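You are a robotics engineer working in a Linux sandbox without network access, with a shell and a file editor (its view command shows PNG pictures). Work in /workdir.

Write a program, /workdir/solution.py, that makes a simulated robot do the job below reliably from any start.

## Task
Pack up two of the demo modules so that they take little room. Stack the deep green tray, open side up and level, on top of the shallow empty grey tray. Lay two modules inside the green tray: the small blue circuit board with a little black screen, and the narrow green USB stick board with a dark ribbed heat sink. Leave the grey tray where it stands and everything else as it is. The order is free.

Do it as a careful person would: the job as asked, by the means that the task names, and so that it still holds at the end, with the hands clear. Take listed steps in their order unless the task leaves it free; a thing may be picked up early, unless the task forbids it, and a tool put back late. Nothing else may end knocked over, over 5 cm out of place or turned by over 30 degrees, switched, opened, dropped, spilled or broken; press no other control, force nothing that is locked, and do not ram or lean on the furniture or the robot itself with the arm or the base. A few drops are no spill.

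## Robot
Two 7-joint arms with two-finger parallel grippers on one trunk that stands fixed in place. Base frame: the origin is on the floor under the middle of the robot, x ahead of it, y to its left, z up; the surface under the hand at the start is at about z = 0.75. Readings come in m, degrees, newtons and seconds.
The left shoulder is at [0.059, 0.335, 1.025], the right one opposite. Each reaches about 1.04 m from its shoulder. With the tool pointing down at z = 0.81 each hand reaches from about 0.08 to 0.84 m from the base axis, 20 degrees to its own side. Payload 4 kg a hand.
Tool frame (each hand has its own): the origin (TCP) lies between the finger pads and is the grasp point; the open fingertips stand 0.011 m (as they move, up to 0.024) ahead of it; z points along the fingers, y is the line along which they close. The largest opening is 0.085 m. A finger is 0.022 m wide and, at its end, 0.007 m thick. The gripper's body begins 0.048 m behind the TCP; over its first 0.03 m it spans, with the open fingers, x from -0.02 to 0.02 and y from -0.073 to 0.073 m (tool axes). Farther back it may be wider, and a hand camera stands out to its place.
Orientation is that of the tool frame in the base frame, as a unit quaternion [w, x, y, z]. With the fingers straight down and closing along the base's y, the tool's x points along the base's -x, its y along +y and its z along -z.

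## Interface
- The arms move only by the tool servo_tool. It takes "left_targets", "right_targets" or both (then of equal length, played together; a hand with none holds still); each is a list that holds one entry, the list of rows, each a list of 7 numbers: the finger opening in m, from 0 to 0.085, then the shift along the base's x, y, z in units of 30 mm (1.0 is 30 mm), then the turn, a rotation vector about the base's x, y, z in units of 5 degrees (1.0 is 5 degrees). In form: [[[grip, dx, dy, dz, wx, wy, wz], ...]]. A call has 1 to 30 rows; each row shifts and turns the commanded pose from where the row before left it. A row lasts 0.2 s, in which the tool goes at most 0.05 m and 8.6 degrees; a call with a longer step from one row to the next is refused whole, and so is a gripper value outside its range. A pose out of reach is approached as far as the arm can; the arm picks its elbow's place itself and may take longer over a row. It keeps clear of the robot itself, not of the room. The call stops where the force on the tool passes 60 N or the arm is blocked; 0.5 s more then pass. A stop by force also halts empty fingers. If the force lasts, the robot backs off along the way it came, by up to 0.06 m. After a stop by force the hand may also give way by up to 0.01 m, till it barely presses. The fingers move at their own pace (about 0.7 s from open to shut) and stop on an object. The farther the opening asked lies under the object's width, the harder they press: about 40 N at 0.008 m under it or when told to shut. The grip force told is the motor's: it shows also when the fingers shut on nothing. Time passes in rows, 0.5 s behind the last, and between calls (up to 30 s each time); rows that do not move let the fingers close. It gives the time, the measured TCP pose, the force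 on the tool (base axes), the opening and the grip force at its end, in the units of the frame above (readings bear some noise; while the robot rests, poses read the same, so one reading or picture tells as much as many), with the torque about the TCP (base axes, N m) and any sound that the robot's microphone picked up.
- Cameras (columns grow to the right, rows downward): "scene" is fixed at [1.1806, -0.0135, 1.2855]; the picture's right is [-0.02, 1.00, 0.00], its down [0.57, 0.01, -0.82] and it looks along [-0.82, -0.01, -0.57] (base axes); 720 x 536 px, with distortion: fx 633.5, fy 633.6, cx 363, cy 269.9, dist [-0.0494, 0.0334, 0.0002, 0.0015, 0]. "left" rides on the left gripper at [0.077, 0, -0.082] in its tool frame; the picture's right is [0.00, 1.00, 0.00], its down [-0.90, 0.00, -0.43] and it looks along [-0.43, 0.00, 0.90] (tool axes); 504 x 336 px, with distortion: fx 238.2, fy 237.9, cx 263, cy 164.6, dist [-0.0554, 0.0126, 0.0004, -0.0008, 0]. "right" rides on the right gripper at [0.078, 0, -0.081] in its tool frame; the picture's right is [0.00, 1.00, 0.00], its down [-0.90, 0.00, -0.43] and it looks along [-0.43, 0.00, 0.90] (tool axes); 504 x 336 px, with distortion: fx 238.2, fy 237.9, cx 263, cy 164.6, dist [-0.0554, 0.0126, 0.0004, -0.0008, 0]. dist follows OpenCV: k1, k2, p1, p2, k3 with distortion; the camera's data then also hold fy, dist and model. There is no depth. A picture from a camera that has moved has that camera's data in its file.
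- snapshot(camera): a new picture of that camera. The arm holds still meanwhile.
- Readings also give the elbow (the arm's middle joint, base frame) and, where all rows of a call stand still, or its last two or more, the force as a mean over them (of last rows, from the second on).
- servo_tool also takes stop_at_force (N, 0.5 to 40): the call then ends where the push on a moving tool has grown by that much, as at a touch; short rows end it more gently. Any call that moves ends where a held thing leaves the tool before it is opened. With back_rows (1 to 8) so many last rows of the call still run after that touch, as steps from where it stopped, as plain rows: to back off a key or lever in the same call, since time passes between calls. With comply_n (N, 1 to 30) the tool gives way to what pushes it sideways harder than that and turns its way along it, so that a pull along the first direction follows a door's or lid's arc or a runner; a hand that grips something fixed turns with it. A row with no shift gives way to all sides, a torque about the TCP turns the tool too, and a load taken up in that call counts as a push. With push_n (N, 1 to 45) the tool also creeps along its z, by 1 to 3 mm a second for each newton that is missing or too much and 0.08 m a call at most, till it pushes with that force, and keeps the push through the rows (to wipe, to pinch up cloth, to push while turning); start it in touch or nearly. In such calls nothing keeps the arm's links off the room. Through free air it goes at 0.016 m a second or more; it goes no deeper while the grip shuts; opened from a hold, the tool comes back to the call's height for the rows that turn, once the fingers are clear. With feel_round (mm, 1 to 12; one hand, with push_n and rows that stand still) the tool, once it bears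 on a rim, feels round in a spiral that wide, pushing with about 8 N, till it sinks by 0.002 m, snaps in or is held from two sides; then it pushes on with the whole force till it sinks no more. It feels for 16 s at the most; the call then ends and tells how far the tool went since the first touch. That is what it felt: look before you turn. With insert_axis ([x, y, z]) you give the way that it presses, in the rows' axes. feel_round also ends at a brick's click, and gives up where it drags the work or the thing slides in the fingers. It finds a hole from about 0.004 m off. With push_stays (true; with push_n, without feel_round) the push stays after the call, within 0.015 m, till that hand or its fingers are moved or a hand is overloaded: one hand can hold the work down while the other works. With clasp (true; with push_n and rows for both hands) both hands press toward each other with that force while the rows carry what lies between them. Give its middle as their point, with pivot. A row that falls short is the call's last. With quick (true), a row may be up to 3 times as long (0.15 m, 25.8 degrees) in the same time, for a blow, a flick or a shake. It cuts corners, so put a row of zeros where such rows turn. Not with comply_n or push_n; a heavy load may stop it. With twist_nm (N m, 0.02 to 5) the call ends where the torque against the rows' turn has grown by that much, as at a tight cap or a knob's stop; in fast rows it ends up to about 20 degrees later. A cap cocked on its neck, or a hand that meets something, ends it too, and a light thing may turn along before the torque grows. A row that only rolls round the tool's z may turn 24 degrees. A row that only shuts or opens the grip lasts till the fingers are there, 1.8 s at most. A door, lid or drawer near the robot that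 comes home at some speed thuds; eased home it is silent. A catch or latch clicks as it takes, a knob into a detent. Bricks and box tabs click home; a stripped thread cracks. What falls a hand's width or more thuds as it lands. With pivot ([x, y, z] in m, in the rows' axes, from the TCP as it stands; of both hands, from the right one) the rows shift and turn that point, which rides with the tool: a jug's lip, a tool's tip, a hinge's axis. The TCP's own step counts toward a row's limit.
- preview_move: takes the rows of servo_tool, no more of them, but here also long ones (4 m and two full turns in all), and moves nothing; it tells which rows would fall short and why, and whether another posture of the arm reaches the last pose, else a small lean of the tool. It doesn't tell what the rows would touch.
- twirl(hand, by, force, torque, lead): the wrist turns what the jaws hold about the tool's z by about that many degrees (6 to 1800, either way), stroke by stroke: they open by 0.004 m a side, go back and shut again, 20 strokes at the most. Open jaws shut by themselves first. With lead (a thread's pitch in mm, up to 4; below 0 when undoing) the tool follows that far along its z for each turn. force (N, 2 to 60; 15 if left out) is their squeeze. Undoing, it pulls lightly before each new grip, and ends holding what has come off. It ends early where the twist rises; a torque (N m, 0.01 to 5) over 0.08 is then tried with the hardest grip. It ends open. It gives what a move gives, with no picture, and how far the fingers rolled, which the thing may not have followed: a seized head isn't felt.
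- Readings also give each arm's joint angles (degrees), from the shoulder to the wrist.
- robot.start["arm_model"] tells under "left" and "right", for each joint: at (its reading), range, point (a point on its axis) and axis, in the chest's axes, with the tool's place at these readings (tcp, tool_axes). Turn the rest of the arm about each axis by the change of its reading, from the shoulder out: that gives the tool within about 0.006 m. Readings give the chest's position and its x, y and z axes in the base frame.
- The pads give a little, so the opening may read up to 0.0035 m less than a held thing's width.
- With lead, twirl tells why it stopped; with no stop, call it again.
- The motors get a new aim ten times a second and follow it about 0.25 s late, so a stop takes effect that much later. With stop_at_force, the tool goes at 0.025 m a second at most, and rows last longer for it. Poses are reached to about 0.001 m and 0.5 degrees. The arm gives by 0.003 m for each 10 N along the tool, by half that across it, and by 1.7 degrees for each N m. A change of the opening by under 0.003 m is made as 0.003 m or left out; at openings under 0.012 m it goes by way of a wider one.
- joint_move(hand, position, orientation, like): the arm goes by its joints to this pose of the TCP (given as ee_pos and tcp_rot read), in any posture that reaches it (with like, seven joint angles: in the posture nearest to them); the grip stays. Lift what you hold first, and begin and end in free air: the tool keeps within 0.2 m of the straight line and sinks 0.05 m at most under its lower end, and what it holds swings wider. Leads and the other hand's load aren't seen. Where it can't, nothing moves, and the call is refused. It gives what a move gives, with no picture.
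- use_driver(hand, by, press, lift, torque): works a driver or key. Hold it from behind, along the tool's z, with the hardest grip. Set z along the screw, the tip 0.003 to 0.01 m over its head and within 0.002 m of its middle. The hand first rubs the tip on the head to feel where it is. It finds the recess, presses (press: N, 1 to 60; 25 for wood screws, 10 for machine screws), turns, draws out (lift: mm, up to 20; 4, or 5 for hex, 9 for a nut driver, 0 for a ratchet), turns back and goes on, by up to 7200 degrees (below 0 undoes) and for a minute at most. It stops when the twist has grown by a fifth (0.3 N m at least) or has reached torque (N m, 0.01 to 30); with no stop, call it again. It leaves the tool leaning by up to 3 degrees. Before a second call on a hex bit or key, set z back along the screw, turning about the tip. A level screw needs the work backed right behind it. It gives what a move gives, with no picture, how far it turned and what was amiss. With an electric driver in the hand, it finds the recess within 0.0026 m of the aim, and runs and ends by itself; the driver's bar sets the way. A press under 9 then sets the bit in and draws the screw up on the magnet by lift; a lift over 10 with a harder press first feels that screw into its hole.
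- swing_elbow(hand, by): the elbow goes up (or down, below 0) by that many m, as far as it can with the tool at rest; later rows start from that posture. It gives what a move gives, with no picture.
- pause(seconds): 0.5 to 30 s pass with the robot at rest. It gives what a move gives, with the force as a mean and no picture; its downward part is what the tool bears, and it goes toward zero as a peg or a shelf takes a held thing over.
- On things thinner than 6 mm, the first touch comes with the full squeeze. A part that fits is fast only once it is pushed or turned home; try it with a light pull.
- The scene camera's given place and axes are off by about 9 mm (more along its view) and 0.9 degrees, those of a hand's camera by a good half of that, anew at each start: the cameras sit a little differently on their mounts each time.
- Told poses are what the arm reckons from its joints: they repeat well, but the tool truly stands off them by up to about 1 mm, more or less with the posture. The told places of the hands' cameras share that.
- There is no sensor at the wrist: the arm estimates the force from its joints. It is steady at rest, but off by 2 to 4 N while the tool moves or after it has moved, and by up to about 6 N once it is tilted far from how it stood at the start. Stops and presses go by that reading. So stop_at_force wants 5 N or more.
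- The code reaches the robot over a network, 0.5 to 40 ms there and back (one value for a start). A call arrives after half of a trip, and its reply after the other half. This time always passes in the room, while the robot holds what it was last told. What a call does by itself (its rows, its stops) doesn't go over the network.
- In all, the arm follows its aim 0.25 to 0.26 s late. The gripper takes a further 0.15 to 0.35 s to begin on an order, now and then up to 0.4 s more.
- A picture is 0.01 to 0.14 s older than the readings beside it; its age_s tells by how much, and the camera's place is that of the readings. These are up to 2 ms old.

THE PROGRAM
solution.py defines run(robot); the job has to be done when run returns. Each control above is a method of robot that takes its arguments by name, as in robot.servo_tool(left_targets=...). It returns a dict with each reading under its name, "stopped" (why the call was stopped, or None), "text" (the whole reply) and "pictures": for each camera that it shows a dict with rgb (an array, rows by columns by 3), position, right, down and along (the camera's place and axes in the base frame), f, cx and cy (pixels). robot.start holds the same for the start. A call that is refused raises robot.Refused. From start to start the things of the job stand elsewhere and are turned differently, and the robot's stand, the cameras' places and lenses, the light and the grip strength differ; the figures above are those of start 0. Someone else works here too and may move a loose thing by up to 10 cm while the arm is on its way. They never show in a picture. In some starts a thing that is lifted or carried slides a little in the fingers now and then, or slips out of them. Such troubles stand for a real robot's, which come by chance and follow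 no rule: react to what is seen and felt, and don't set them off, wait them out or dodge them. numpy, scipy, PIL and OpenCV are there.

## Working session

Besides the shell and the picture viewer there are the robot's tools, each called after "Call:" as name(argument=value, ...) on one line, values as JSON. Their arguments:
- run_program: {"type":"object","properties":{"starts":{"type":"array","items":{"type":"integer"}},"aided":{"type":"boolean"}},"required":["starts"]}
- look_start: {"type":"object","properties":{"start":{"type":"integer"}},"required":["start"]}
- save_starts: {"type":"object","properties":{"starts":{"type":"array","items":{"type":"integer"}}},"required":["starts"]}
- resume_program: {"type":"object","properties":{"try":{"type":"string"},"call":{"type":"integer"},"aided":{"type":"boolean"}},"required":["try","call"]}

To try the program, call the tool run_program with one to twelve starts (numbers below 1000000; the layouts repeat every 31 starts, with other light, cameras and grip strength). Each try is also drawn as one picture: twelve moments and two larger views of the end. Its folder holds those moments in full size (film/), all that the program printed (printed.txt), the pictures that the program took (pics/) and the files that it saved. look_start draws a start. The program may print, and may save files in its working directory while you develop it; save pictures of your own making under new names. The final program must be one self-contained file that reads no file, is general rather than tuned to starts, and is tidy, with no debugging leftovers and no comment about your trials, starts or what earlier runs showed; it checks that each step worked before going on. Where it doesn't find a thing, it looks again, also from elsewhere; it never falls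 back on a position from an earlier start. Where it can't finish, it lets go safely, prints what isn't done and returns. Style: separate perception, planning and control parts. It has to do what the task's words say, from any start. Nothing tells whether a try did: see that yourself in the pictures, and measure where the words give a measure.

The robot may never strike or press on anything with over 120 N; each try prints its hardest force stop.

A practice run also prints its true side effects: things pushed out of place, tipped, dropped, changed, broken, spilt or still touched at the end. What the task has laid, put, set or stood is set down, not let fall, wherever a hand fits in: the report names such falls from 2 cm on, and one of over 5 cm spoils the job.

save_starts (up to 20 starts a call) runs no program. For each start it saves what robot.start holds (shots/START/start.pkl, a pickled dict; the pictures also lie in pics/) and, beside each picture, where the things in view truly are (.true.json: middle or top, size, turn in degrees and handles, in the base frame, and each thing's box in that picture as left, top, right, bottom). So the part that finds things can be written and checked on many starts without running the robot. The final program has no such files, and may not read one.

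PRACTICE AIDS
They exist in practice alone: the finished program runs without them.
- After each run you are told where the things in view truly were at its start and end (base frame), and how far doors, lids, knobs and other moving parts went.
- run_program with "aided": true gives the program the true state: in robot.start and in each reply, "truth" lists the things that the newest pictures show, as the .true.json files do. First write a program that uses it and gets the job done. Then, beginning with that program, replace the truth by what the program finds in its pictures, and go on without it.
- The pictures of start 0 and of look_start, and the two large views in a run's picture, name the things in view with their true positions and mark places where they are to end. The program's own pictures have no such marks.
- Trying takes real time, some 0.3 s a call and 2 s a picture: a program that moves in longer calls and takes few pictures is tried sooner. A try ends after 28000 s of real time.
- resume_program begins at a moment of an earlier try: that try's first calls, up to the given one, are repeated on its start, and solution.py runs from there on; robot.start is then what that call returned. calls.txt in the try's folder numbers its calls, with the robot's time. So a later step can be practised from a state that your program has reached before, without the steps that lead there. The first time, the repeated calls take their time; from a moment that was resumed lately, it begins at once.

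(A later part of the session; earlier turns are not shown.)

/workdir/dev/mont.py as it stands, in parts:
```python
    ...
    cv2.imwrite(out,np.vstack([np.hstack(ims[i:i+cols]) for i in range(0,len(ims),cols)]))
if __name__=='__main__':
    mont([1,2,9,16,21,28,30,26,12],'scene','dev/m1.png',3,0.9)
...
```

View /workdir/dev/m1.png

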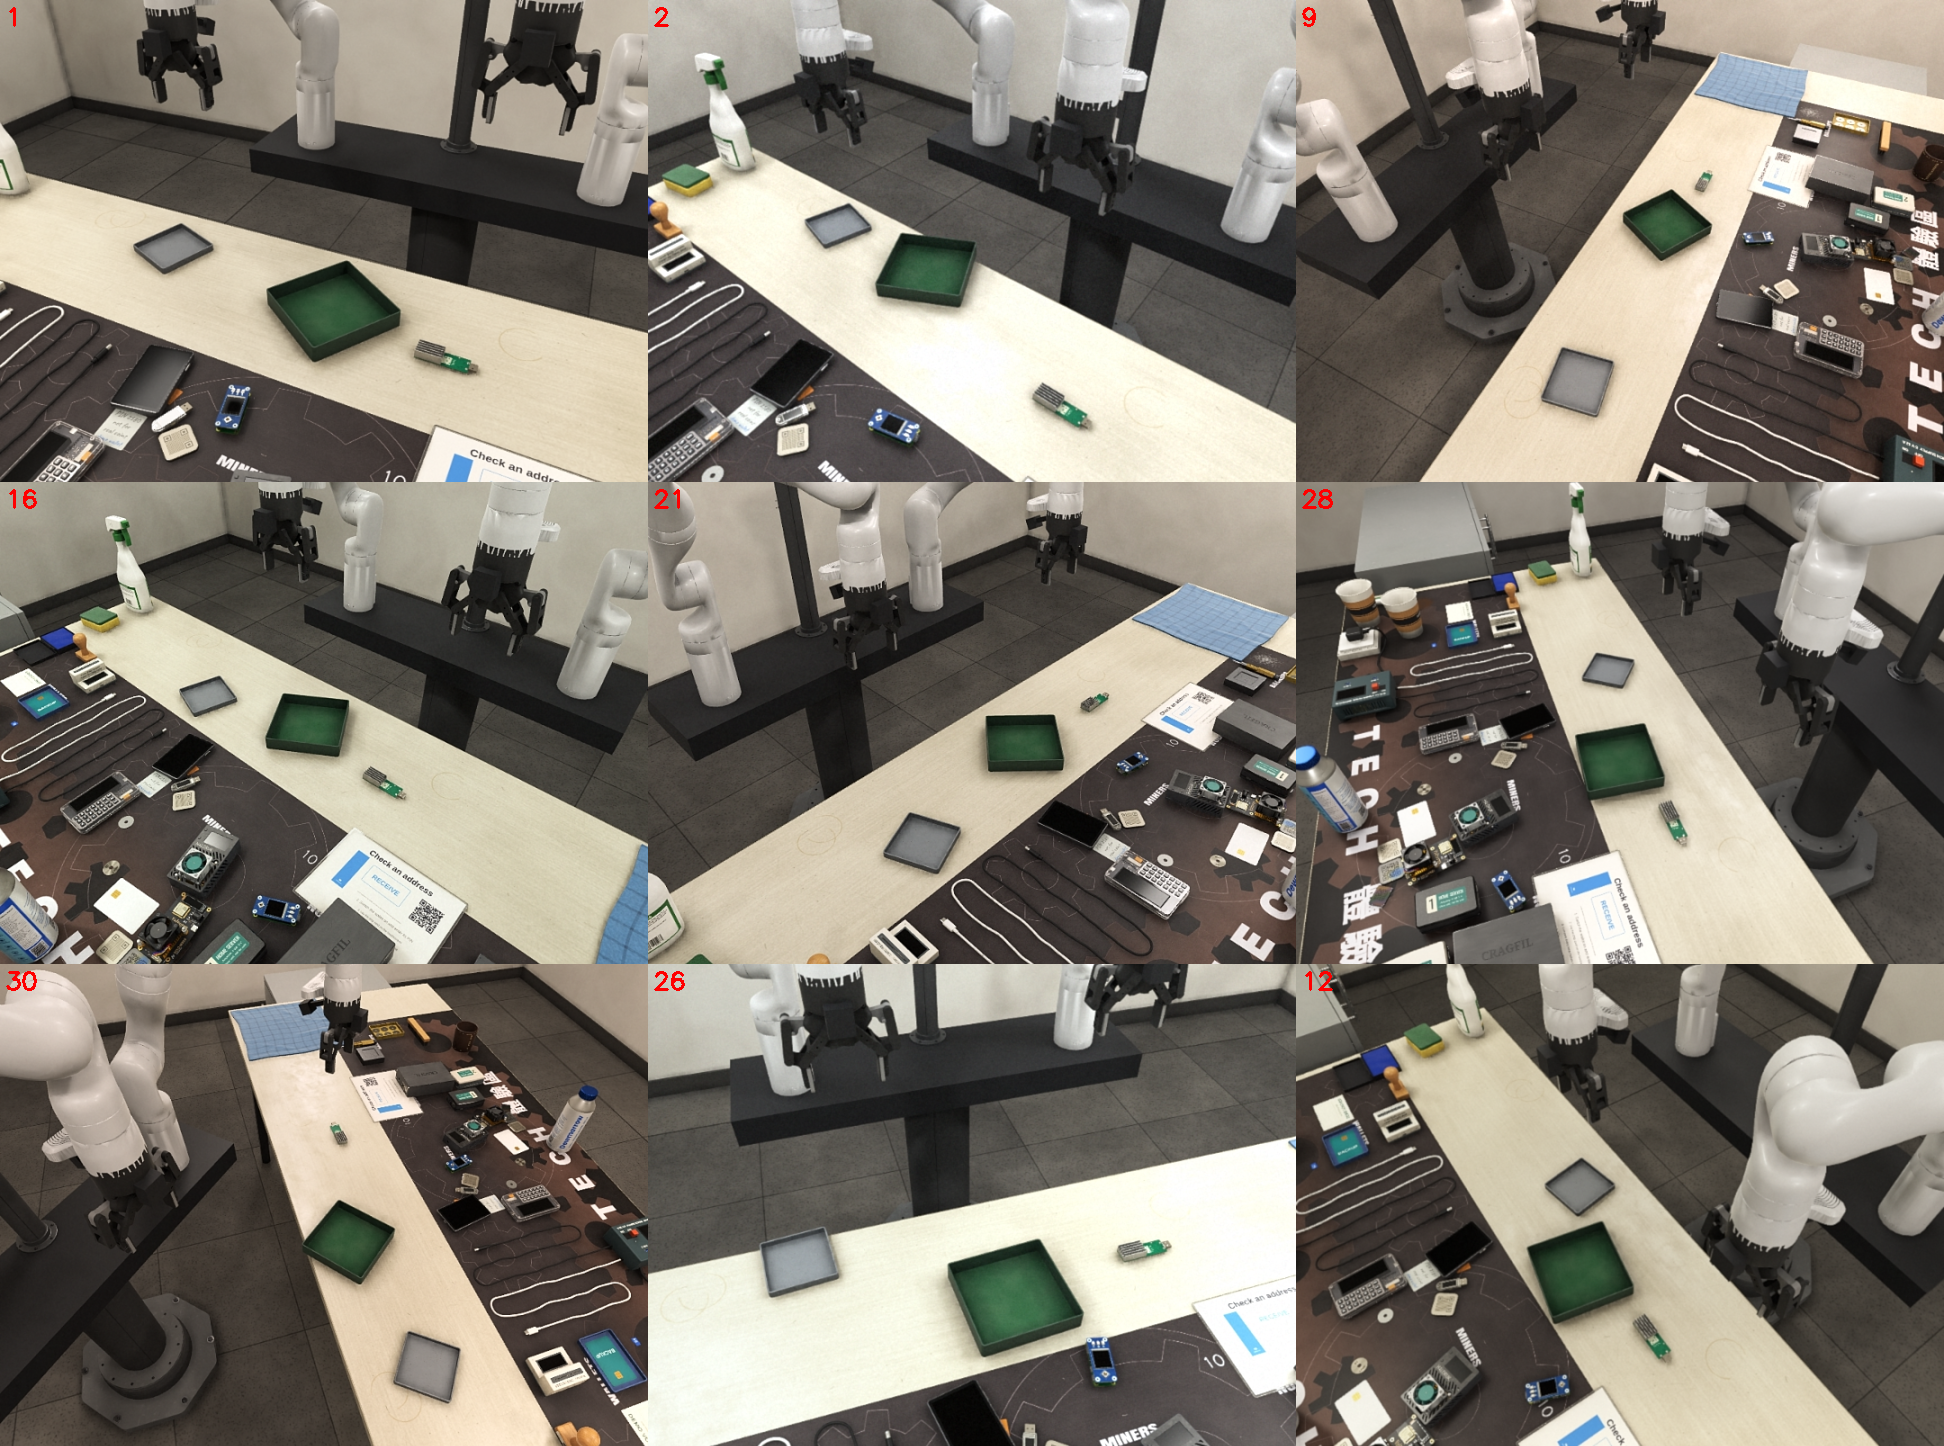

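View /workdir/dev/m2.png

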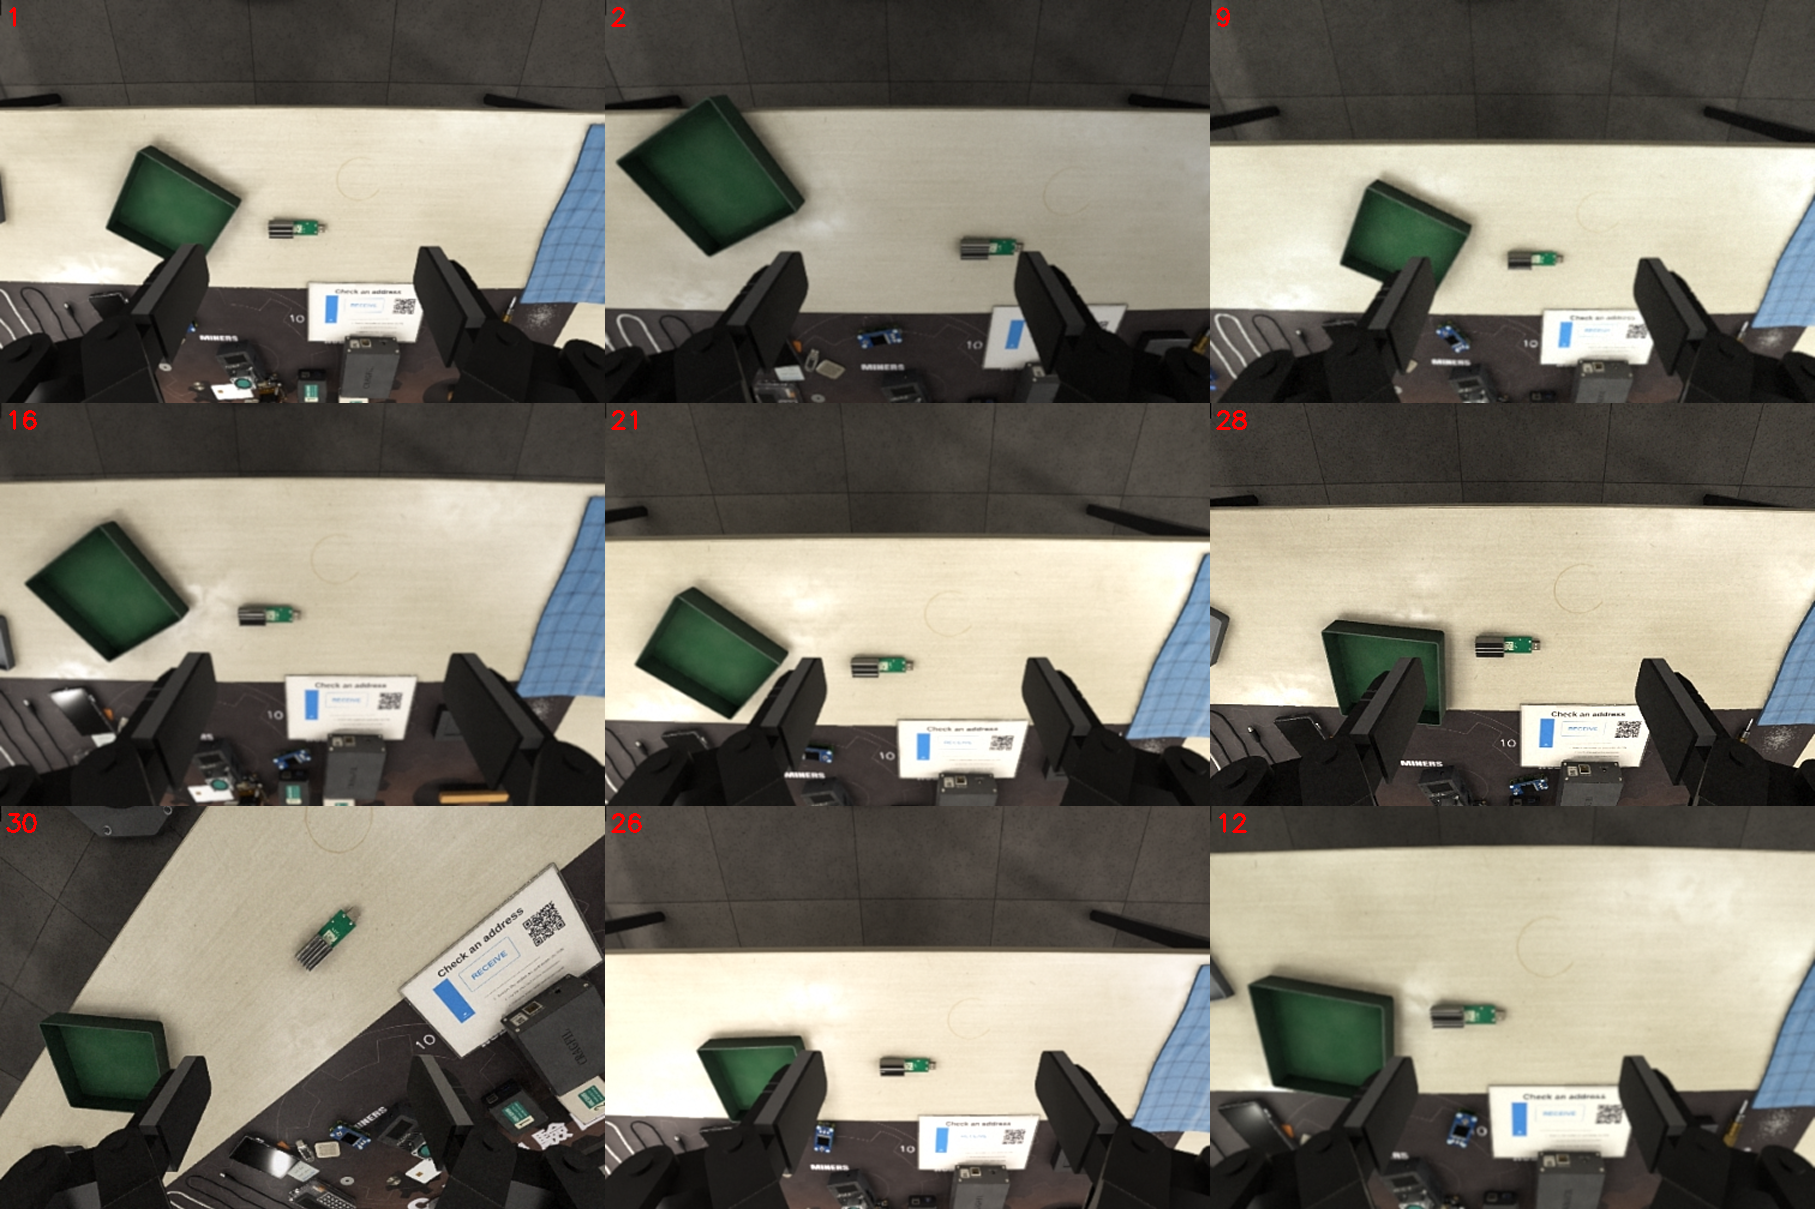

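```bash
cd /workdir; cat > solution.py <<'E'
import numpy as np, pickle, time
from scipy.spatial.transform import Rotation as Rot
def R_of(q): return Rot.from_quat([q[1],q[2],q[3],q[0]]).as_matrix()
def tool(head,tilt):
    # camera on far side; head: horizontal direction of lean
    h=np.radians(head); t=np.radians(tilt)
    u=np.array([np.cos(h),np.sin(h),0]); z=np.sin(t)*u-np.cos(t)*np.array([0,0,1.]); x=np.cos(t)*u+np.sin(t)*np.array([0,0,1.])
    return np.column_stack([x,np.cross(z,x),z])
def run(robot):
    st={'r':robot.start}; log=[]
    def show(r,h): print('  t',r['t'],r[h+'_ee_pos'],r[h+'_joint angles'],r[h+'_elbow'],r[h+'_ft_force'],r[h+'_opening'],r['stopped'],list(r.get('pictures',{})))
    def move(h,p,R,g=0.085,rv=None,**k):
        r=st['r']; p0=np.array(r[h+'_ee_pos']); R0=R_of(r[h+'_tcp_rot'])
        if rv is None: rv=Rot.from_matrix(R@R0.T).as_rotvec(degrees=True)
        d=np.array(p)-p0
        n=int(max(1,np.ceil(np.linalg.norm(d)/0.04),np.ceil(np.linalg.norm(rv)/8)))
        rows=[[g,*(d/n/0.03),*(rv/n/5)]]*n
        rows=[[float(x) for x in a] for a in rows]
        r=robot.servo_tool(**{h+'_targets':[rows]},**k); st['r']=r; show(r,h); print('   err',np.array(r[h+'_ee_pos'])-p,Rot.from_matrix(R@R_of(r[h+'_tcp_rot']).T).as_rotvec(degrees=True))
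        return r
    def snap(c):
        r=robot.snapshot(camera=c); log.append(r); return r
    T={t['name']:t for t in robot.start['truth'] if 'centre' in t}
    r=move('left',np.array([0.55,0.2,1.0]),tool(90,0))
    print(r['text'])
    r=move('left',np.array([0.55,0.2,1.0]),tool(0,0))
    print(robot.preview_move(left_targets=[[[0.085,12.0,0,-7,0,0,0]]])['text'])
    r=move('left',np.array([0.65,0.15,1.0]),tool(0,25))
    r=snap('left'); print(r['text'], list(r))
    b=np.array(T['blue signer board']['centre'])
    for hd,tl,dist in [(-10,45,0.15),(-10,45,0.05),(-30,50,0.03),(10,55,0.03)]:
        R=tool(hd,tl); move('left',b-R[:,2]*dist+[0,0,0.02],R); snap('left')
    snap('scene')
    R=tool(0,45); move('left',b-R[:,2]*0.15+[0,0,0.02],R)
    b=np.array(T['green stick miner']['centre'])
    for hd,tl,dist in [(0,25,0.1),(0,0,0.04),(-80,0,0.03),(-80,45,0.04)]:
        R=tool(hd,tl); move('left',b-R[:,2]*dist+[0,0,0.02],R); snap('left')
    for g in [0.05,0.02,0.0]:
        move('left',b+[0,0,0.15],tool(0,25),g); robot.pause(seconds=1); snap('left')
    b=np.array(T['green dice tray']['centre'])
    R=tool(0,25); move('left',b-R[:,2]*0.1+[0,0,0.02],R); snap('left')
    pickle.dump(log,open('log.pkl','wb'))
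E
```

```text
(no output)
```

Call:
run_program(starts=[16], aided=true)

```text
start 16: the program ran to its end; ended at 28 s after 34 calls; force stops 0; side effects: none; picture: runs/003_start16/film.png
truly, at the start (base frame, m): green dice tray middle [0.588, -0.058, 0.764], turned 120.0 degrees; grey plate tray middle [0.659, -0.309, 0.756], turned -108.0 degrees; blue signer board middle [0.924, 0.179, 0.759], turned -63.0 degrees; green dice tray top [0.588, -0.058, 0.752], turned -150.0 degrees; green stick miner middle [0.619, 0.158, 0.758], turned 0.0 degrees; black touchscreen wallet middle [0.816, -0.187, 0.756], turned -169.0 degrees; orange opening pick middle [0.827, -0.154, 0.751], turned 176.0 degrees; round power plug middle [0.809, -0.285, 0.755], turned 90.0 degrees; laminated guide board middle [0.807, 0.28, 0.752], turned 180.0 degrees
truly, at the end (base frame, m): green dice tray middle [0.588, -0.058, 0.764], turned 120.0 degrees; grey plate tray middle [0.659, -0.309, 0.756], turned -108.0 degrees; blue signer board middle [0.924, 0.179, 0.759], turned -63.0 degrees; green dice tray top [0.588, -0.058, 0.752], turned -150.0 degrees; green stick miner middle [0.619, 0.158, 0.758], turned 0.0 degrees; orange opening pick middle [0.827, -0.154, 0.751], turned 176.0 degrees; black touchscreen wallet middle [0.816, -0.187, 0.756], turned -169.0 degrees; clear usb dongle middle [0.858, -0.127, 0.755], turned 68.0 degrees; oblong blank backup plate middle [0.883, -0.098, 0.753], turned 143.0 degrees; round power plug middle [0.809, -0.285, 0.755], turned 90.0 degrees; handwritten note card middle [0.895, -0.179, 0.751], turned -176.0 degrees; cased miner middle [0.94, 0.038, 0.772], turned -165.0 degrees; cased miner fan middle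 [0.961, 0.044, 0.784], turned to 0.0 degrees (shut 0.0, open 360.0); laminated guide board middle [0.807, 0.28, 0.752], turned 180.0 degrees
truly, parts that move: cased miner fan turns from 0 (shut) to 360 (open) degrees: 0 at the start, 0 to 0 on the way, 0 at the end
.466, 1.1679] [-3.9, 1.5, 0.1] 0.0853 None []
   err [-0.35768179  0.02016061  0.19344466] [  44.40637599  -32.92085027 -117.23985785]
  t 6.2 [0.5315, 0.2053, 1.0067] [-17.6, 71.3, -115.8, 79.6, 75.6, 117.5, 175.2] [0.434, 0.464, 1.165] [-3.0, 1.7, 1.3] 0.0853 None []
   err [-0.37259758  0.01480933  0.20841637] [  45.33179544  -47.20290793 -132.99888749]
  t 7.0 [0.5323, 0.2047, 1.0055] [-17.5, 71.3, -115.6, 79.7, 75.8, 117.4, 175.4] [0.434, 0.463, 1.1651] [-3.4, 2.9, 0.8] 0.0853 None []
   err [-0.36749878  0.02996733  0.20929271] [ 56.51516847 -27.57086176 -95.08898565]
  t 8.0 [0.5322, 0.2047, 1.0049] [-17.4, 71.2, -115.4, 80.1, 76.0, 117.3, 175.2] [0.434, 0.463, 1.1658] [-2.8, 2.1, 0.4] 0.0853 None []
   err [-0.28573398  0.0257      0.11983398] [  45.83625965  -26.67295871 -107.4009563 ]
  t 8.7 [0.5313, 0.2038, 1.0041] [-17.4, 71.3, -115.4, 80.4, 76.0, 117.2, 175.4] [0.4341, 0.4629, 1.165] [-2.2, 2.6, 0.6] 0.0853 None []
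   err [-0.04543817  0.0458      0.13546922] [  26.08343577  -14.13795726 -111.97064543]
  t 9.4 [0.5307, 0.2029, 1.003] [-17.4, 71.4, -115.4, 80.6, 76.0, 117.1, 175.7] [0.4349, 0.463, 1.164] [-1.7, 3.1, 1.4] 0.0853 None []
   err [-0.0883  0.0449  0.185 ] [   1.22260281    1.9018266  -113.97375109]
  t 14.4 [0.6196, 0.1593, 0.8078] [-11.4, 71.7, -73.3, 72.0, 67.2, 80.7, 24.0] [0.448, 0.4181, 1.1621] [-3.1, 0.9, 3.1] 0.0853 None []
   err [ 0.0006  0.0013 -0.0002] [ 0.          0.         -0.13949102]
  t 16.2 [0.6131, 0.185, 0.8066] [-43.4, 92.3, -90.7, 89.5, 63.2, 54.7, 43.5] [0.3579, 0.6269, 1.0141] [-3.8, 0.1, 0.8] 0.0853 None []
   err [-0.00098849 -0.00085457  0.00031573] [0.15055435 0.08999735 0.22075519]
  t 18.9 [0.6192, 0.1583, 0.9068] [5.5, 33.8, -24.4, 96.9, 41.9, 35.4, -55.1] [0.2909, 0.3139, 1.376] [-4.0, 1.8, -0.4] 0.0504 None []
   err [ 0.0002  0.0003 -0.0012] [ 0.16148789 -0.40228899 -0.19895863]
  t 21.7 [0.6186, 0.1579, 0.9081] [6.2, 33.5, -23.9, 97.2, 42.6, 35.2, -55.8] [0.2889, 0.3109, 1.3769] [-3.0, 2.1, -0.8] 0.0204 None []
   err [-4.e-04 -1.e-04  1.e-04] [-0.22378777  0.07004661 -0.04961255]
  t 24.5 [0.6186, 0.1579, 0.908] [6.2, 33.5, -23.9, 97.2, 42.6, 35.2, -55.8] [0.2889, 0.3109, 1.3769] [-3.2, 2.1, -0.7] 0.0 None []
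   err [-4.e-04 -1.e-04  0.e+00] [-0.22378777  0.07004661 -0.04961255]
  t 27.8 [0.5468, -0.0578, 0.8736] [36.4, 42.5, -18.6, 85.6, 46.1, 45.3, -79.5] [0.291, 0.1669, 1.3361] [-3.2, 2.0, 0.3] 0.0853 None []
   err [ 0.00106183  0.0002     -0.00103078] [-0.02481167 -0.04185638  0.11191823]
```

```bash
cd /workdir; ls runs/*/ runs/003_start16/pics | head -70; head -60 runs/003_start16/printed.txt | cut -c1-400; cat runs/003_start16/calls.txt | cut -c1-200 | head -10
```

```text
runs/003_start16/:
calls.txt
film
film.png
log.pkl
pics
printed.txt
solution.py

runs/003_start16/pics:
000_left.json
000_left.png
000_right.json
000_right.png
000_scene.json
000_scene.png
005_left.json
005_left.png
007_left.json
007_left.png
010_left.json
010_left.png
012_left.json
012_left.png
014_left.json
014_left.png
015_scene.json
015_scene.png
018_left.json
018_left.png
020_left.json
020_left.png
023_left.json
023_left.png
025_left.json
025_left.png
029_left.json
029_left.png
032_left.json
032_left.png
036_left.json
036_left.png
038_left.json
038_left.png
  t 2.5 [0.5326, 0.2081, 1.0104] [-17.9, 70.8, -115.3, 77.9, 74.5, 117.5, 175.5] [0.4319, 0.4653, 1.169] [-3.7, 1.1, 0.0] 0.0853 None []
   err [-0.0174  0.0081  0.0104] [  0.08175813  -0.08175813 -26.24435823]
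t: 2.5
left_ee_pos: [0.5326, 0.2081, 1.0104]
left_tcp_rot: [0.0, 0.528, 0.849, -0.001]
left_ft_force: [-3.7, 1.1, 0.0]
left_torque: [-0.38, -0.61, 0.12]
left_opening: 0.0853
left_finger_force: 0.0
left_joint angles: [-17.9, 70.8, -115.3, 77.9, 74.5, 117.5, 175.5]
left_elbow: [0.4319, 0.4653, 1.169]
left hand out of reach, approached as far as the arm can: row 9 (row 9: joint 6, 7 at its end (1 is at the shoulder); short by 0.004 m and 4.0 degrees)
right_ee_pos: [0.5148, -0.1732, 1.0435]
right_tcp_rot: [0.0, 0.0, 1.0, 0.001]
right_ft_force: [0.3, -1.0, 0.5]
right_torque: [0.2, 0.07, 0.01]
right_opening: 0.0853
right_finger_force: 0.0
right_joint angles: [-7.6, 30.6, -45.8, 75.1, 21.5, 82.9, 143.4]
right_elbow: [0.2679, -0.365, 1.3891]
left joints allow a turn about the tool's z of: [0.0, -360.0]
chest position: [-0.0, 0.0, 1.0249]
chest axes: [[1.0, 0.0, 0.0], [0.0, 1.0, 0.0], [0.0, 0.0, 1.0]]
  t 3.2 [0.5317, 0.2068, 1.0106] [-17.8, 70.7, -115.2, 78.0, 74.3, 117.4, 175.3] [0.4321, 0.464, 1.1699] [-3.8, 2.4, 1.0] 0.0853 None []
   err [-0.0183  0.0068  0.0106] [   0.13691905    0.13691905 -116.24427706]
left hand would fall short: row 1 (row 1: joint 6, 7 at its end (1 is at the shoulder); short by 0.413 m and 0.0 degrees; no clear posture reaches the last pose from here)
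  t 4.0 [0.5316, 0.2069, 1.0096] [-17.8, 70.8, -115.2, 78.1, 74.4, 117.4, 175.7] [0.432, 0.465, 1.1691] [-4.2, 2.6, 0.9] 0.0853 None []
   err [-0.1184  0.0569  0.0096] [  25.33822482  -15.66663096 -113.6581431 ]
taken ['stopped', 'text', 'taken', 'truth', 'pictures']
  t 4.7 [0.5311, 0.2063, 1.0087] [-18.1, 70.8, -115.3, 79.2, 74.6, 116.9, 175.2] [0.431, 0.466, 1.169] [-3.8, 1.3, 0.1] 0.0853 None []
   err [-0.28844536  0.00888183  0.12363398] [  44.62891211  -32.78122097 -117.70588351]
  t 5.5 [0.5315, 0.2053, 1.0078] [-17.9, 70.9, -115.2, 79.1, 74.8, 116.8, 175.7] [0.432, 0.466, 1.1679] [-3.9, 1.5, 0.1] 0.0853 None []
   err [-0.35768179  0.02016061  0.19344466] [  44.40637599  -32.92085027 -117.23985785]
  t 6.2 [0.5315, 0.2053, 1.0067] [-17.6, 71.3, -115.8, 79.6, 75.6, 117.5, 175.2] [0.434, 0.464, 1.165] [-3.0, 1.7, 1.3] 0.0853 None []
   err [-0.37259758  0.01480933  0.20841637] [  45.33179544  -47.20290793 -132.99888749]
  t 7.0 [0.5323, 0.2047, 1.0055] [-17.5, 71.3, -115.6, 79.7, 75.8, 117.4, 175.4] [0.434, 0.463, 1.1651] [-3.4, 2.9, 0.8] 0.0853 None []
   err [-0.36749878  0.02996733  0.20929271] [ 56.51516847 -27.57086176 -95.08898565]
  t 8.0 [0.5322, 0.2047, 1.0049] [-17.4, 71.2, -115.4, 80.1, 76.0, 117.3, 175.2] [0.434, 0.463, 1.1658] [-2.8, 2.1, 0.4] 0.0853 None []
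   err [-0.28573398  0.0257      0.11983398] [  45.83625965  -26.67295871 -107.4009563 ]
  t 8.7 [0.5313, 0.2038, 1.0041] [-17.4, 71.3, -115.4, 80.4, 76.0, 117.2, 175.4] [0.4341, 0.4629, 1.165] [-2.2, 2.6, 0.6] 0.0853 None []
   err [-0.04543817  0.0458      0.13546922] [  26.08343577  -14.13795726 -111.97064543]
  t 9.4 [0.5307, 0.2029, 1.003] [-17.4, 71.4, -115.4, 80.6, 76.0, 117.1, 175.7] [0.4349, 0.463, 1.164] [-1.7, 3.1, 1.4] 0.0853 None []
   err [-0.0883  0.0449  0.185 ] [   1.22260281    1.9018266  -113.97375109]
  t 14.4 [0.6196, 0.1593, 0.8078] [-11.4, 71.7, -73.3, 72.0, 67.2, 80.7, 24.0] [0.448, 0.4181, 1.1621] [-3.1, 0.9, 3.1] 0.0853 None []
   err [ 0.0006  0.0013 -0.0002] [ 0.          0.         -0.13949102]
  t 16.2 [0.6131, 0.185, 0.8066] [-43.4, 92.3, -90.7, 89.5, 63.2, 54.7, 43.5] [0.3579, 0.6269, 1.0141] [-3.8, 0.1, 0.8] 0.0853 None []
   err [-0.00098849 -0.00085457  0.00031573] [0.15055435 0.08999735 0.22075519]
  t 18.9 [0.6192, 0.1583, 0.9068] [5.5, 33.8, -24.4, 96.9, 41.9, 35.4, -55.1] [0.2909, 0.3139, 1.376] [-4.0, 1.8, -0.4] 0.0504 None []
   err [ 0.0002  0.0003 -0.0012] [ 0.16148789 -0.40228899 -0.19895863]
  t 21.7 [0.6186, 0.1579, 0.9081] [6.2, 33.5, -23.9, 97.2, 42.6, 35.2, -55.8] [0.2889, 0.3109, 1.3769] [-3.0, 2.1, -0.8] 0.0204 None []
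   err [-4.e-04 -1.e-04  1.e-04] [-0.22378777  0.07004661 -0.04961255]
  t 24.5 [0.6186, 0.1579, 0.908] [6.2, 33.5, -23.9, 97.2, 42.6, 35.2, -55.8] [0.2889, 0.3109, 1.3769] [-3.2, 2.1, -0.7] 0.0 None []
   err [-4.e-04 -1.e-04  0.e+00] [-0.22378777  0.07004661 -0.04961255]
  t 27.8 [0.5468, -0.0578, 0.8736] [36.4, 42.5, -18.6, 85.6, 46.1, 45.3, -79.5] [0.291, 0.1669, 1.3361] [-3.2, 2.0, 0.3] 0.0853 None []
   err [ 0.00106183  0.0002     -0.00103078] [-0.02481167 -0.04185638  0.11191823]
1 2.5 s servo_tool
2 3.2 s servo_tool
3 3.3 s preview_move
4 4.0 s servo_tool
5 4.0 s snapshot
6 4.7 s servo_tool
7 4.8 s snapshot
8 5.5 s servo_tool
9 5.5 s snapshot
10 6.2 s servo_tool
```

```bash
cd /workdir; sed -i "s/tool(90,0))/tool(-90,0))/" solution.py; sed -i "s/    print(r\['text'\])$//" solution.py; grep -n "tool(-90" solution.py
```

```text
24:    r=move('left',np.array([0.55,0.2,1.0]),tool(-90,0))
```

Call:
run_program(starts=[16], aided=true)

```text
start 16: the program ran to its end; ended at 35 s after 34 calls; force stops 0; side effects: none; picture: runs/004_start16/film.png
truly, at the start (base frame, m): green dice tray middle [0.588, -0.058, 0.764], turned 120.0 degrees; grey plate tray middle [0.659, -0.309, 0.756], turned -108.0 degrees; blue signer board middle [0.924, 0.179, 0.759], turned -63.0 degrees; green dice tray top [0.588, -0.058, 0.752], turned -150.0 degrees; green stick miner middle [0.619, 0.158, 0.758], turned 0.0 degrees; black touchscreen wallet middle [0.816, -0.187, 0.756], turned -169.0 degrees; orange opening pick middle [0.827, -0.154, 0.751], turned 176.0 degrees; round power plug middle [0.809, -0.285, 0.755], turned 90.0 degrees; laminated guide board middle [0.807, 0.28, 0.752], turned 180.0 degrees
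truly, at the end (base frame, m): green dice tray middle [0.588, -0.058, 0.764], turned 120.0 degrees; grey plate tray middle [0.659, -0.309, 0.756], turned -108.0 degrees; blue signer board middle [0.924, 0.179, 0.759], turned -63.0 degrees; green dice tray top [0.588, -0.058, 0.752], turned -150.0 degrees; green stick miner middle [0.619, 0.158, 0.758], turned 0.0 degrees; orange opening pick middle [0.827, -0.154, 0.751], turned 176.0 degrees; black touchscreen wallet middle [0.816, -0.187, 0.756], turned -169.0 degrees; clear usb dongle middle [0.858, -0.127, 0.755], turned 68.0 degrees; oblong blank backup plate middle [0.883, -0.098, 0.753], turned 143.0 degrees; round power plug middle [0.809, -0.285, 0.755], turned 90.0 degrees; handwritten note card middle [0.895, -0.179, 0.751], turned -176.0 degrees; cased miner middle [0.94, 0.038, 0.772], turned -165.0 degrees; cased miner fan middle [0.961, 0.044, 0.784], turned to 0.0 degrees (shut 0.0, open 360.0); laminated guide board middle [0.807, 0.28, 0.752], turned 180.0 degrees
truly, parts that move: cased miner fan turns from 0 (shut) to 360 (open) degrees: 0 at the start, 0 to 0 on the way, 0 at the end; touchscreen wallet side button slides from 0 (shut) to 0 (open) mm: -0 at the start, -0 to -0 on the way, -0 at the end; bare miner board fan turns from 0 (shut) to 360 (open) degrees: 0 at the start, 0 to 0 on the way, 0 at the end; signer c key slides from 0 (shut) to 0 (open) mm: -0 at the start, -0 to -0 on the way, -0 at the end; signer b key slides from 0 (shut) to 0 (open) mm: -0 at the start, -0 to -0 on the way, -0 at the end; signer a key slides from 0 (shut) to 0 (open) mm: -0 at the start, -0 to -0 on the way, -0 at the end; signer select button slides from 0 (shut) to 0 (open) mm: -0 at the start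, -0 to -0 on the way, -0 at the end
, -18.8] [0.43, 0.289, 1.2209] [-2.1, 1.3, -1.0] 0.0853 None []
   err [ 0.00051821 -0.00073939  0.00034466] [0.20500084 0.08021302 0.01736117]
  t 11.7 [0.9041, 0.191, 0.7977] [-14.4, 74.7, -42.8, 58.5, 36.2, 12.8, 13.7] [0.45, 0.438, 1.14] [-1.1, 1.7, -0.9] 0.0853 None []
   err [ 2.41844507e-06  5.09333353e-04 -5.83628291e-04] [-0.29902254 -0.07962155 -0.06841663]
  t 13.8 [0.9002, 0.1747, 0.7963] [35.7, 72.3, 39.5, 65.5, -14.2, 2.5, -33.2] [0.391, 0.101, 1.1491] [-3.1, 1.5, -0.7] 0.0853 None []
   err [ 4.01218523e-04 -3.26722083e-05  9.27069095e-05] [2.12546271e-01 1.03684832e-04 1.52717845e-01]
  t 15.2 [0.8168, 0.1782, 0.8851] [26.5, 49.4, 19.1, 81.5, -2.1, 6.9, -17.7] [0.35, 0.192, 1.2968] [-0.1, 1.2, -0.6] 0.0853 None []
   err [-1.13398282e-03 -8.00000000e-04  3.39828220e-05] [-0.27377432  0.53945147 -0.23744321]
  t 17.3 [0.577, 0.1582, 0.8689] [36.5, 31.4, 18.6, 108.4, -2.5, 18.3, -20.2] [0.2411, 0.2029, 1.383] [-2.2, -0.7, -1.1] 0.0853 None []
   err [0.00026183 0.0002     0.00026922] [ 0.44733031 -0.17844961  0.09917074]
  t 18.6 [0.6198, 0.1579, 0.8184] [22.6, 49.9, 10.9, 72.9, -9.5, 58.3, -10.4] [0.3599, 0.211, 1.295] [-3.3, 2.7, 1.9] 0.0853 None []
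   err [ 8.e-04 -1.e-04  4.e-04] [-0.34377342 -0.11459114  0.11459114]
  t 21.2 [0.6188, 0.1581, 0.8085] [11.9, 51.0, -9.9, 73.3, 9.3, 56.5, 56.6] [0.3799, 0.2679, 1.2911] [-2.9, 2.3, 0.7] 0.0853 None []
   err [-2.e-04  1.e-04  5.e-04] [0.         0.         0.02191544]
  t 23.1 [0.6139, 0.186, 0.8054] [-33.0, 63.6, -45.4, 89.5, -9.5, 35.6, 97.0] [0.3701, 0.54, 1.216] [-4.1, -1.2, 1.5] 0.0853 None []
   err [-0.00018849  0.00014543 -0.00088427] [ 0.24465888 -0.12718999  0.31606947]
  t 26.1 [0.6192, 0.1574, 0.9087] [48.2, 35.2, 40.9, 98.7, -29.3, 31.5, 4.5] [0.2289, 0.1509, 1.366] [-3.7, 0.6, 1.1] 0.0504 None []
   err [ 0.0002 -0.0006  0.0007] [ 0.         -0.17845056  0.        ]
  t 28.9 [0.6192, 0.159, 0.9072] [48.0, 35.3, 40.7, 98.8, -29.3, 31.4, 4.7] [0.2299, 0.1509, 1.3658] [-2.7, 0.6, 1.0] 0.0204 None []
   err [ 0.0002  0.001  -0.0008] [-0.1366259  -0.17845044  0.0870403 ]
  t 31.7 [0.6191, 0.1579, 0.9082] [48.3, 35.2, 40.8, 99.0, -29.4, 31.1, 4.3] [0.2289, 0.151, 1.366] [-2.4, 1.1, 0.3] 0.0 None []
   err [ 1.e-04 -1.e-04  2.e-04] [ 0.16150638  0.07004658 -0.19898142]
  t 35.0 [0.5455, -0.0588, 0.8742] [75.1, 48.4, 49.4, 87.2, -28.2, 39.5, -24.4] [0.1491, 0.0251, 1.3009] [-1.3, 1.3, 0.7] 0.0853 None []
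   err [-0.00023817 -0.0008     -0.00043078] [-0.12456199  0.07004623 -0.49718543]
```

```bash
cd /workdir; cat > dev/pm.py <<'E'
import cv2,numpy as np,sys,glob
def pm(files,out,cols=3,scale=1.0,size=None):
    ims=[]
    for f in files:
        im=cv2.imread(f) if isinstance(f,str) else f
        if size is None: size=(int(im.shape[1]*scale),int(im.shape[0]*scale))
        im=cv2.resize(im,size,interpolation=cv2.INTER_AREA if size[0]<im.shape[1] else cv2.INTER_CUBIC)
        if isinstance(f,str): cv2.putText(im,f.split('/')[-1][:-4],(5,18),0,0.6,(0,0,255),2)
        ims.append(im)
    while len(ims)%cols: ims.append(np.zeros_like(ims[0]))
    cv2.imwrite(out,np.vstack([np.hstack(ims[i:i+cols]) for i in range(0,len(ims),cols)]))
if __name__=='__main__':
    pm(sys.argv[4:],sys.argv[1],int(sys.argv[2]),float(sys.argv[3]))
E
python3 dev/pm.py dev/m1.png 3 1.25 $(ls runs/004_start16/pics/*left.png | tail -n +2 | head -12); head -20 runs/004_start16/printed.txt | cut -c1-250
```

```text
  t 3.0 [0.5496, 0.199, 0.9998] [-3.3, 32.8, -31.6, 75.3, 16.8, 76.8, 61.6] [0.2839, 0.3493, 1.38] [-5.4, 4.1, 3.2] 0.0853 None []
   err [-0.0004 -0.001  -0.0002] [ 9.90051389e-18 -3.24161097e-01 -3.24161097e-01]
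  t 5.9 [0.5503, 0.2006, 1.0005] [9.0, 29.6, -9.7, 75.9, 5.2, 75.1, -18.7] [0.2651, 0.303, 1.3909] [-4.0, 1.3, -1.0] 0.0853 None []
   err [0.0003 0.0006 0.0005] [-0.34377319  0.          0.22918212]
left hand would fall short: row 1 (row 1: joint 4 at its end (1 is at the shoulder); short by 0.163 m and 0.0 degrees; no clear posture reaches the last pose from here)
  t 7.2 [0.6493, 0.1496, 0.9999] [18.1, 28.7, -5.0, 82.5, 15.8, 46.8, -30.7] [0.253, 0.272, 1.3941] [-4.4, 1.8, -1.1] 0.0853 None []
   err [-7.e-04 -4.e-04 -1.e-04] [ 0.         -0.29034617  0.        ]
taken ['stopped', 'text', 'taken', 'truth', 'pictures']
  t 9.1 [0.8193, 0.1987, 0.8849] [7.8, 48.0, -3.3, 82.5, 22.6, 4.7, -20.8] [0.37, 0.293, 1.307] [-3.5, 1.8, -2.0] 0.0853 None []
   err [-0.00024536  0.00128183 -0.00016602] [-0.14581166  0.21710709 -0.01204754]
  t 10.4 [0.8897, 0.1844, 0.8147] [7.2, 62.4, -5.6, 64.6, 22.6, 8.6, -18.8] [0.43, 0.289, 1.2209] [-2.1, 1.3, -1.0] 0.0853 None []
   err [ 0.00051821 -0.00073939  0.00034466] [0.20500084 0.08021302 0.01736117]
  t 11.7 [0.9041, 0.191, 0.7977] [-14.4, 74.7, -42.8, 58.5, 36.2, 12.8, 13.7] [0.45, 0.438, 1.14] [-1.1, 1.7, -0.9] 0.0853 None []
   err [ 2.41844507e-06  5.09333353e-04 -5.83628291e-04] [-0.29902254 -0.07962155 -0.06841663]
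  t 13.8 [0.9002, 0.1747, 0.7963] [35.7, 72.3, 39.5, 65.5, -14.2, 2.5, -33.2] [0.391, 0.101, 1.1491] [-3.1, 1.5, -0.7] 0.0853 None []
   err [ 4.01218523e-04 -3.26722083e-05  9.27069095e-05] [2.12546271e-01 1.03684832e-04 1.52717845e-01]
  t 15.2 [0.8168, 0.1782, 0.8851] [26.5, 49.4, 19.1, 81.5, -2.1, 6.9, -17.7] [0.35, 0.192, 1.2968] [-0.1, 1.2, -0.6] 0.0853 None []
   err [-1.13398282e-03 -8.00000000e-04  3.39828220e-05] [-0.27377432  0.53945147 -0.23744321]
  t 17.3 [0.577, 0.1582, 0.8689] [36.5, 31.4, 18.6, 108.4, -2.5, 18.3, -20.2] [0.2411, 0.2029, 1.383] [-2.2, -0.7, -1.1] 0.0853 None []
   err [0.00026183 0.0002     0.00026922] [ 0.44733031 -0.17844961  0.09917074]
```

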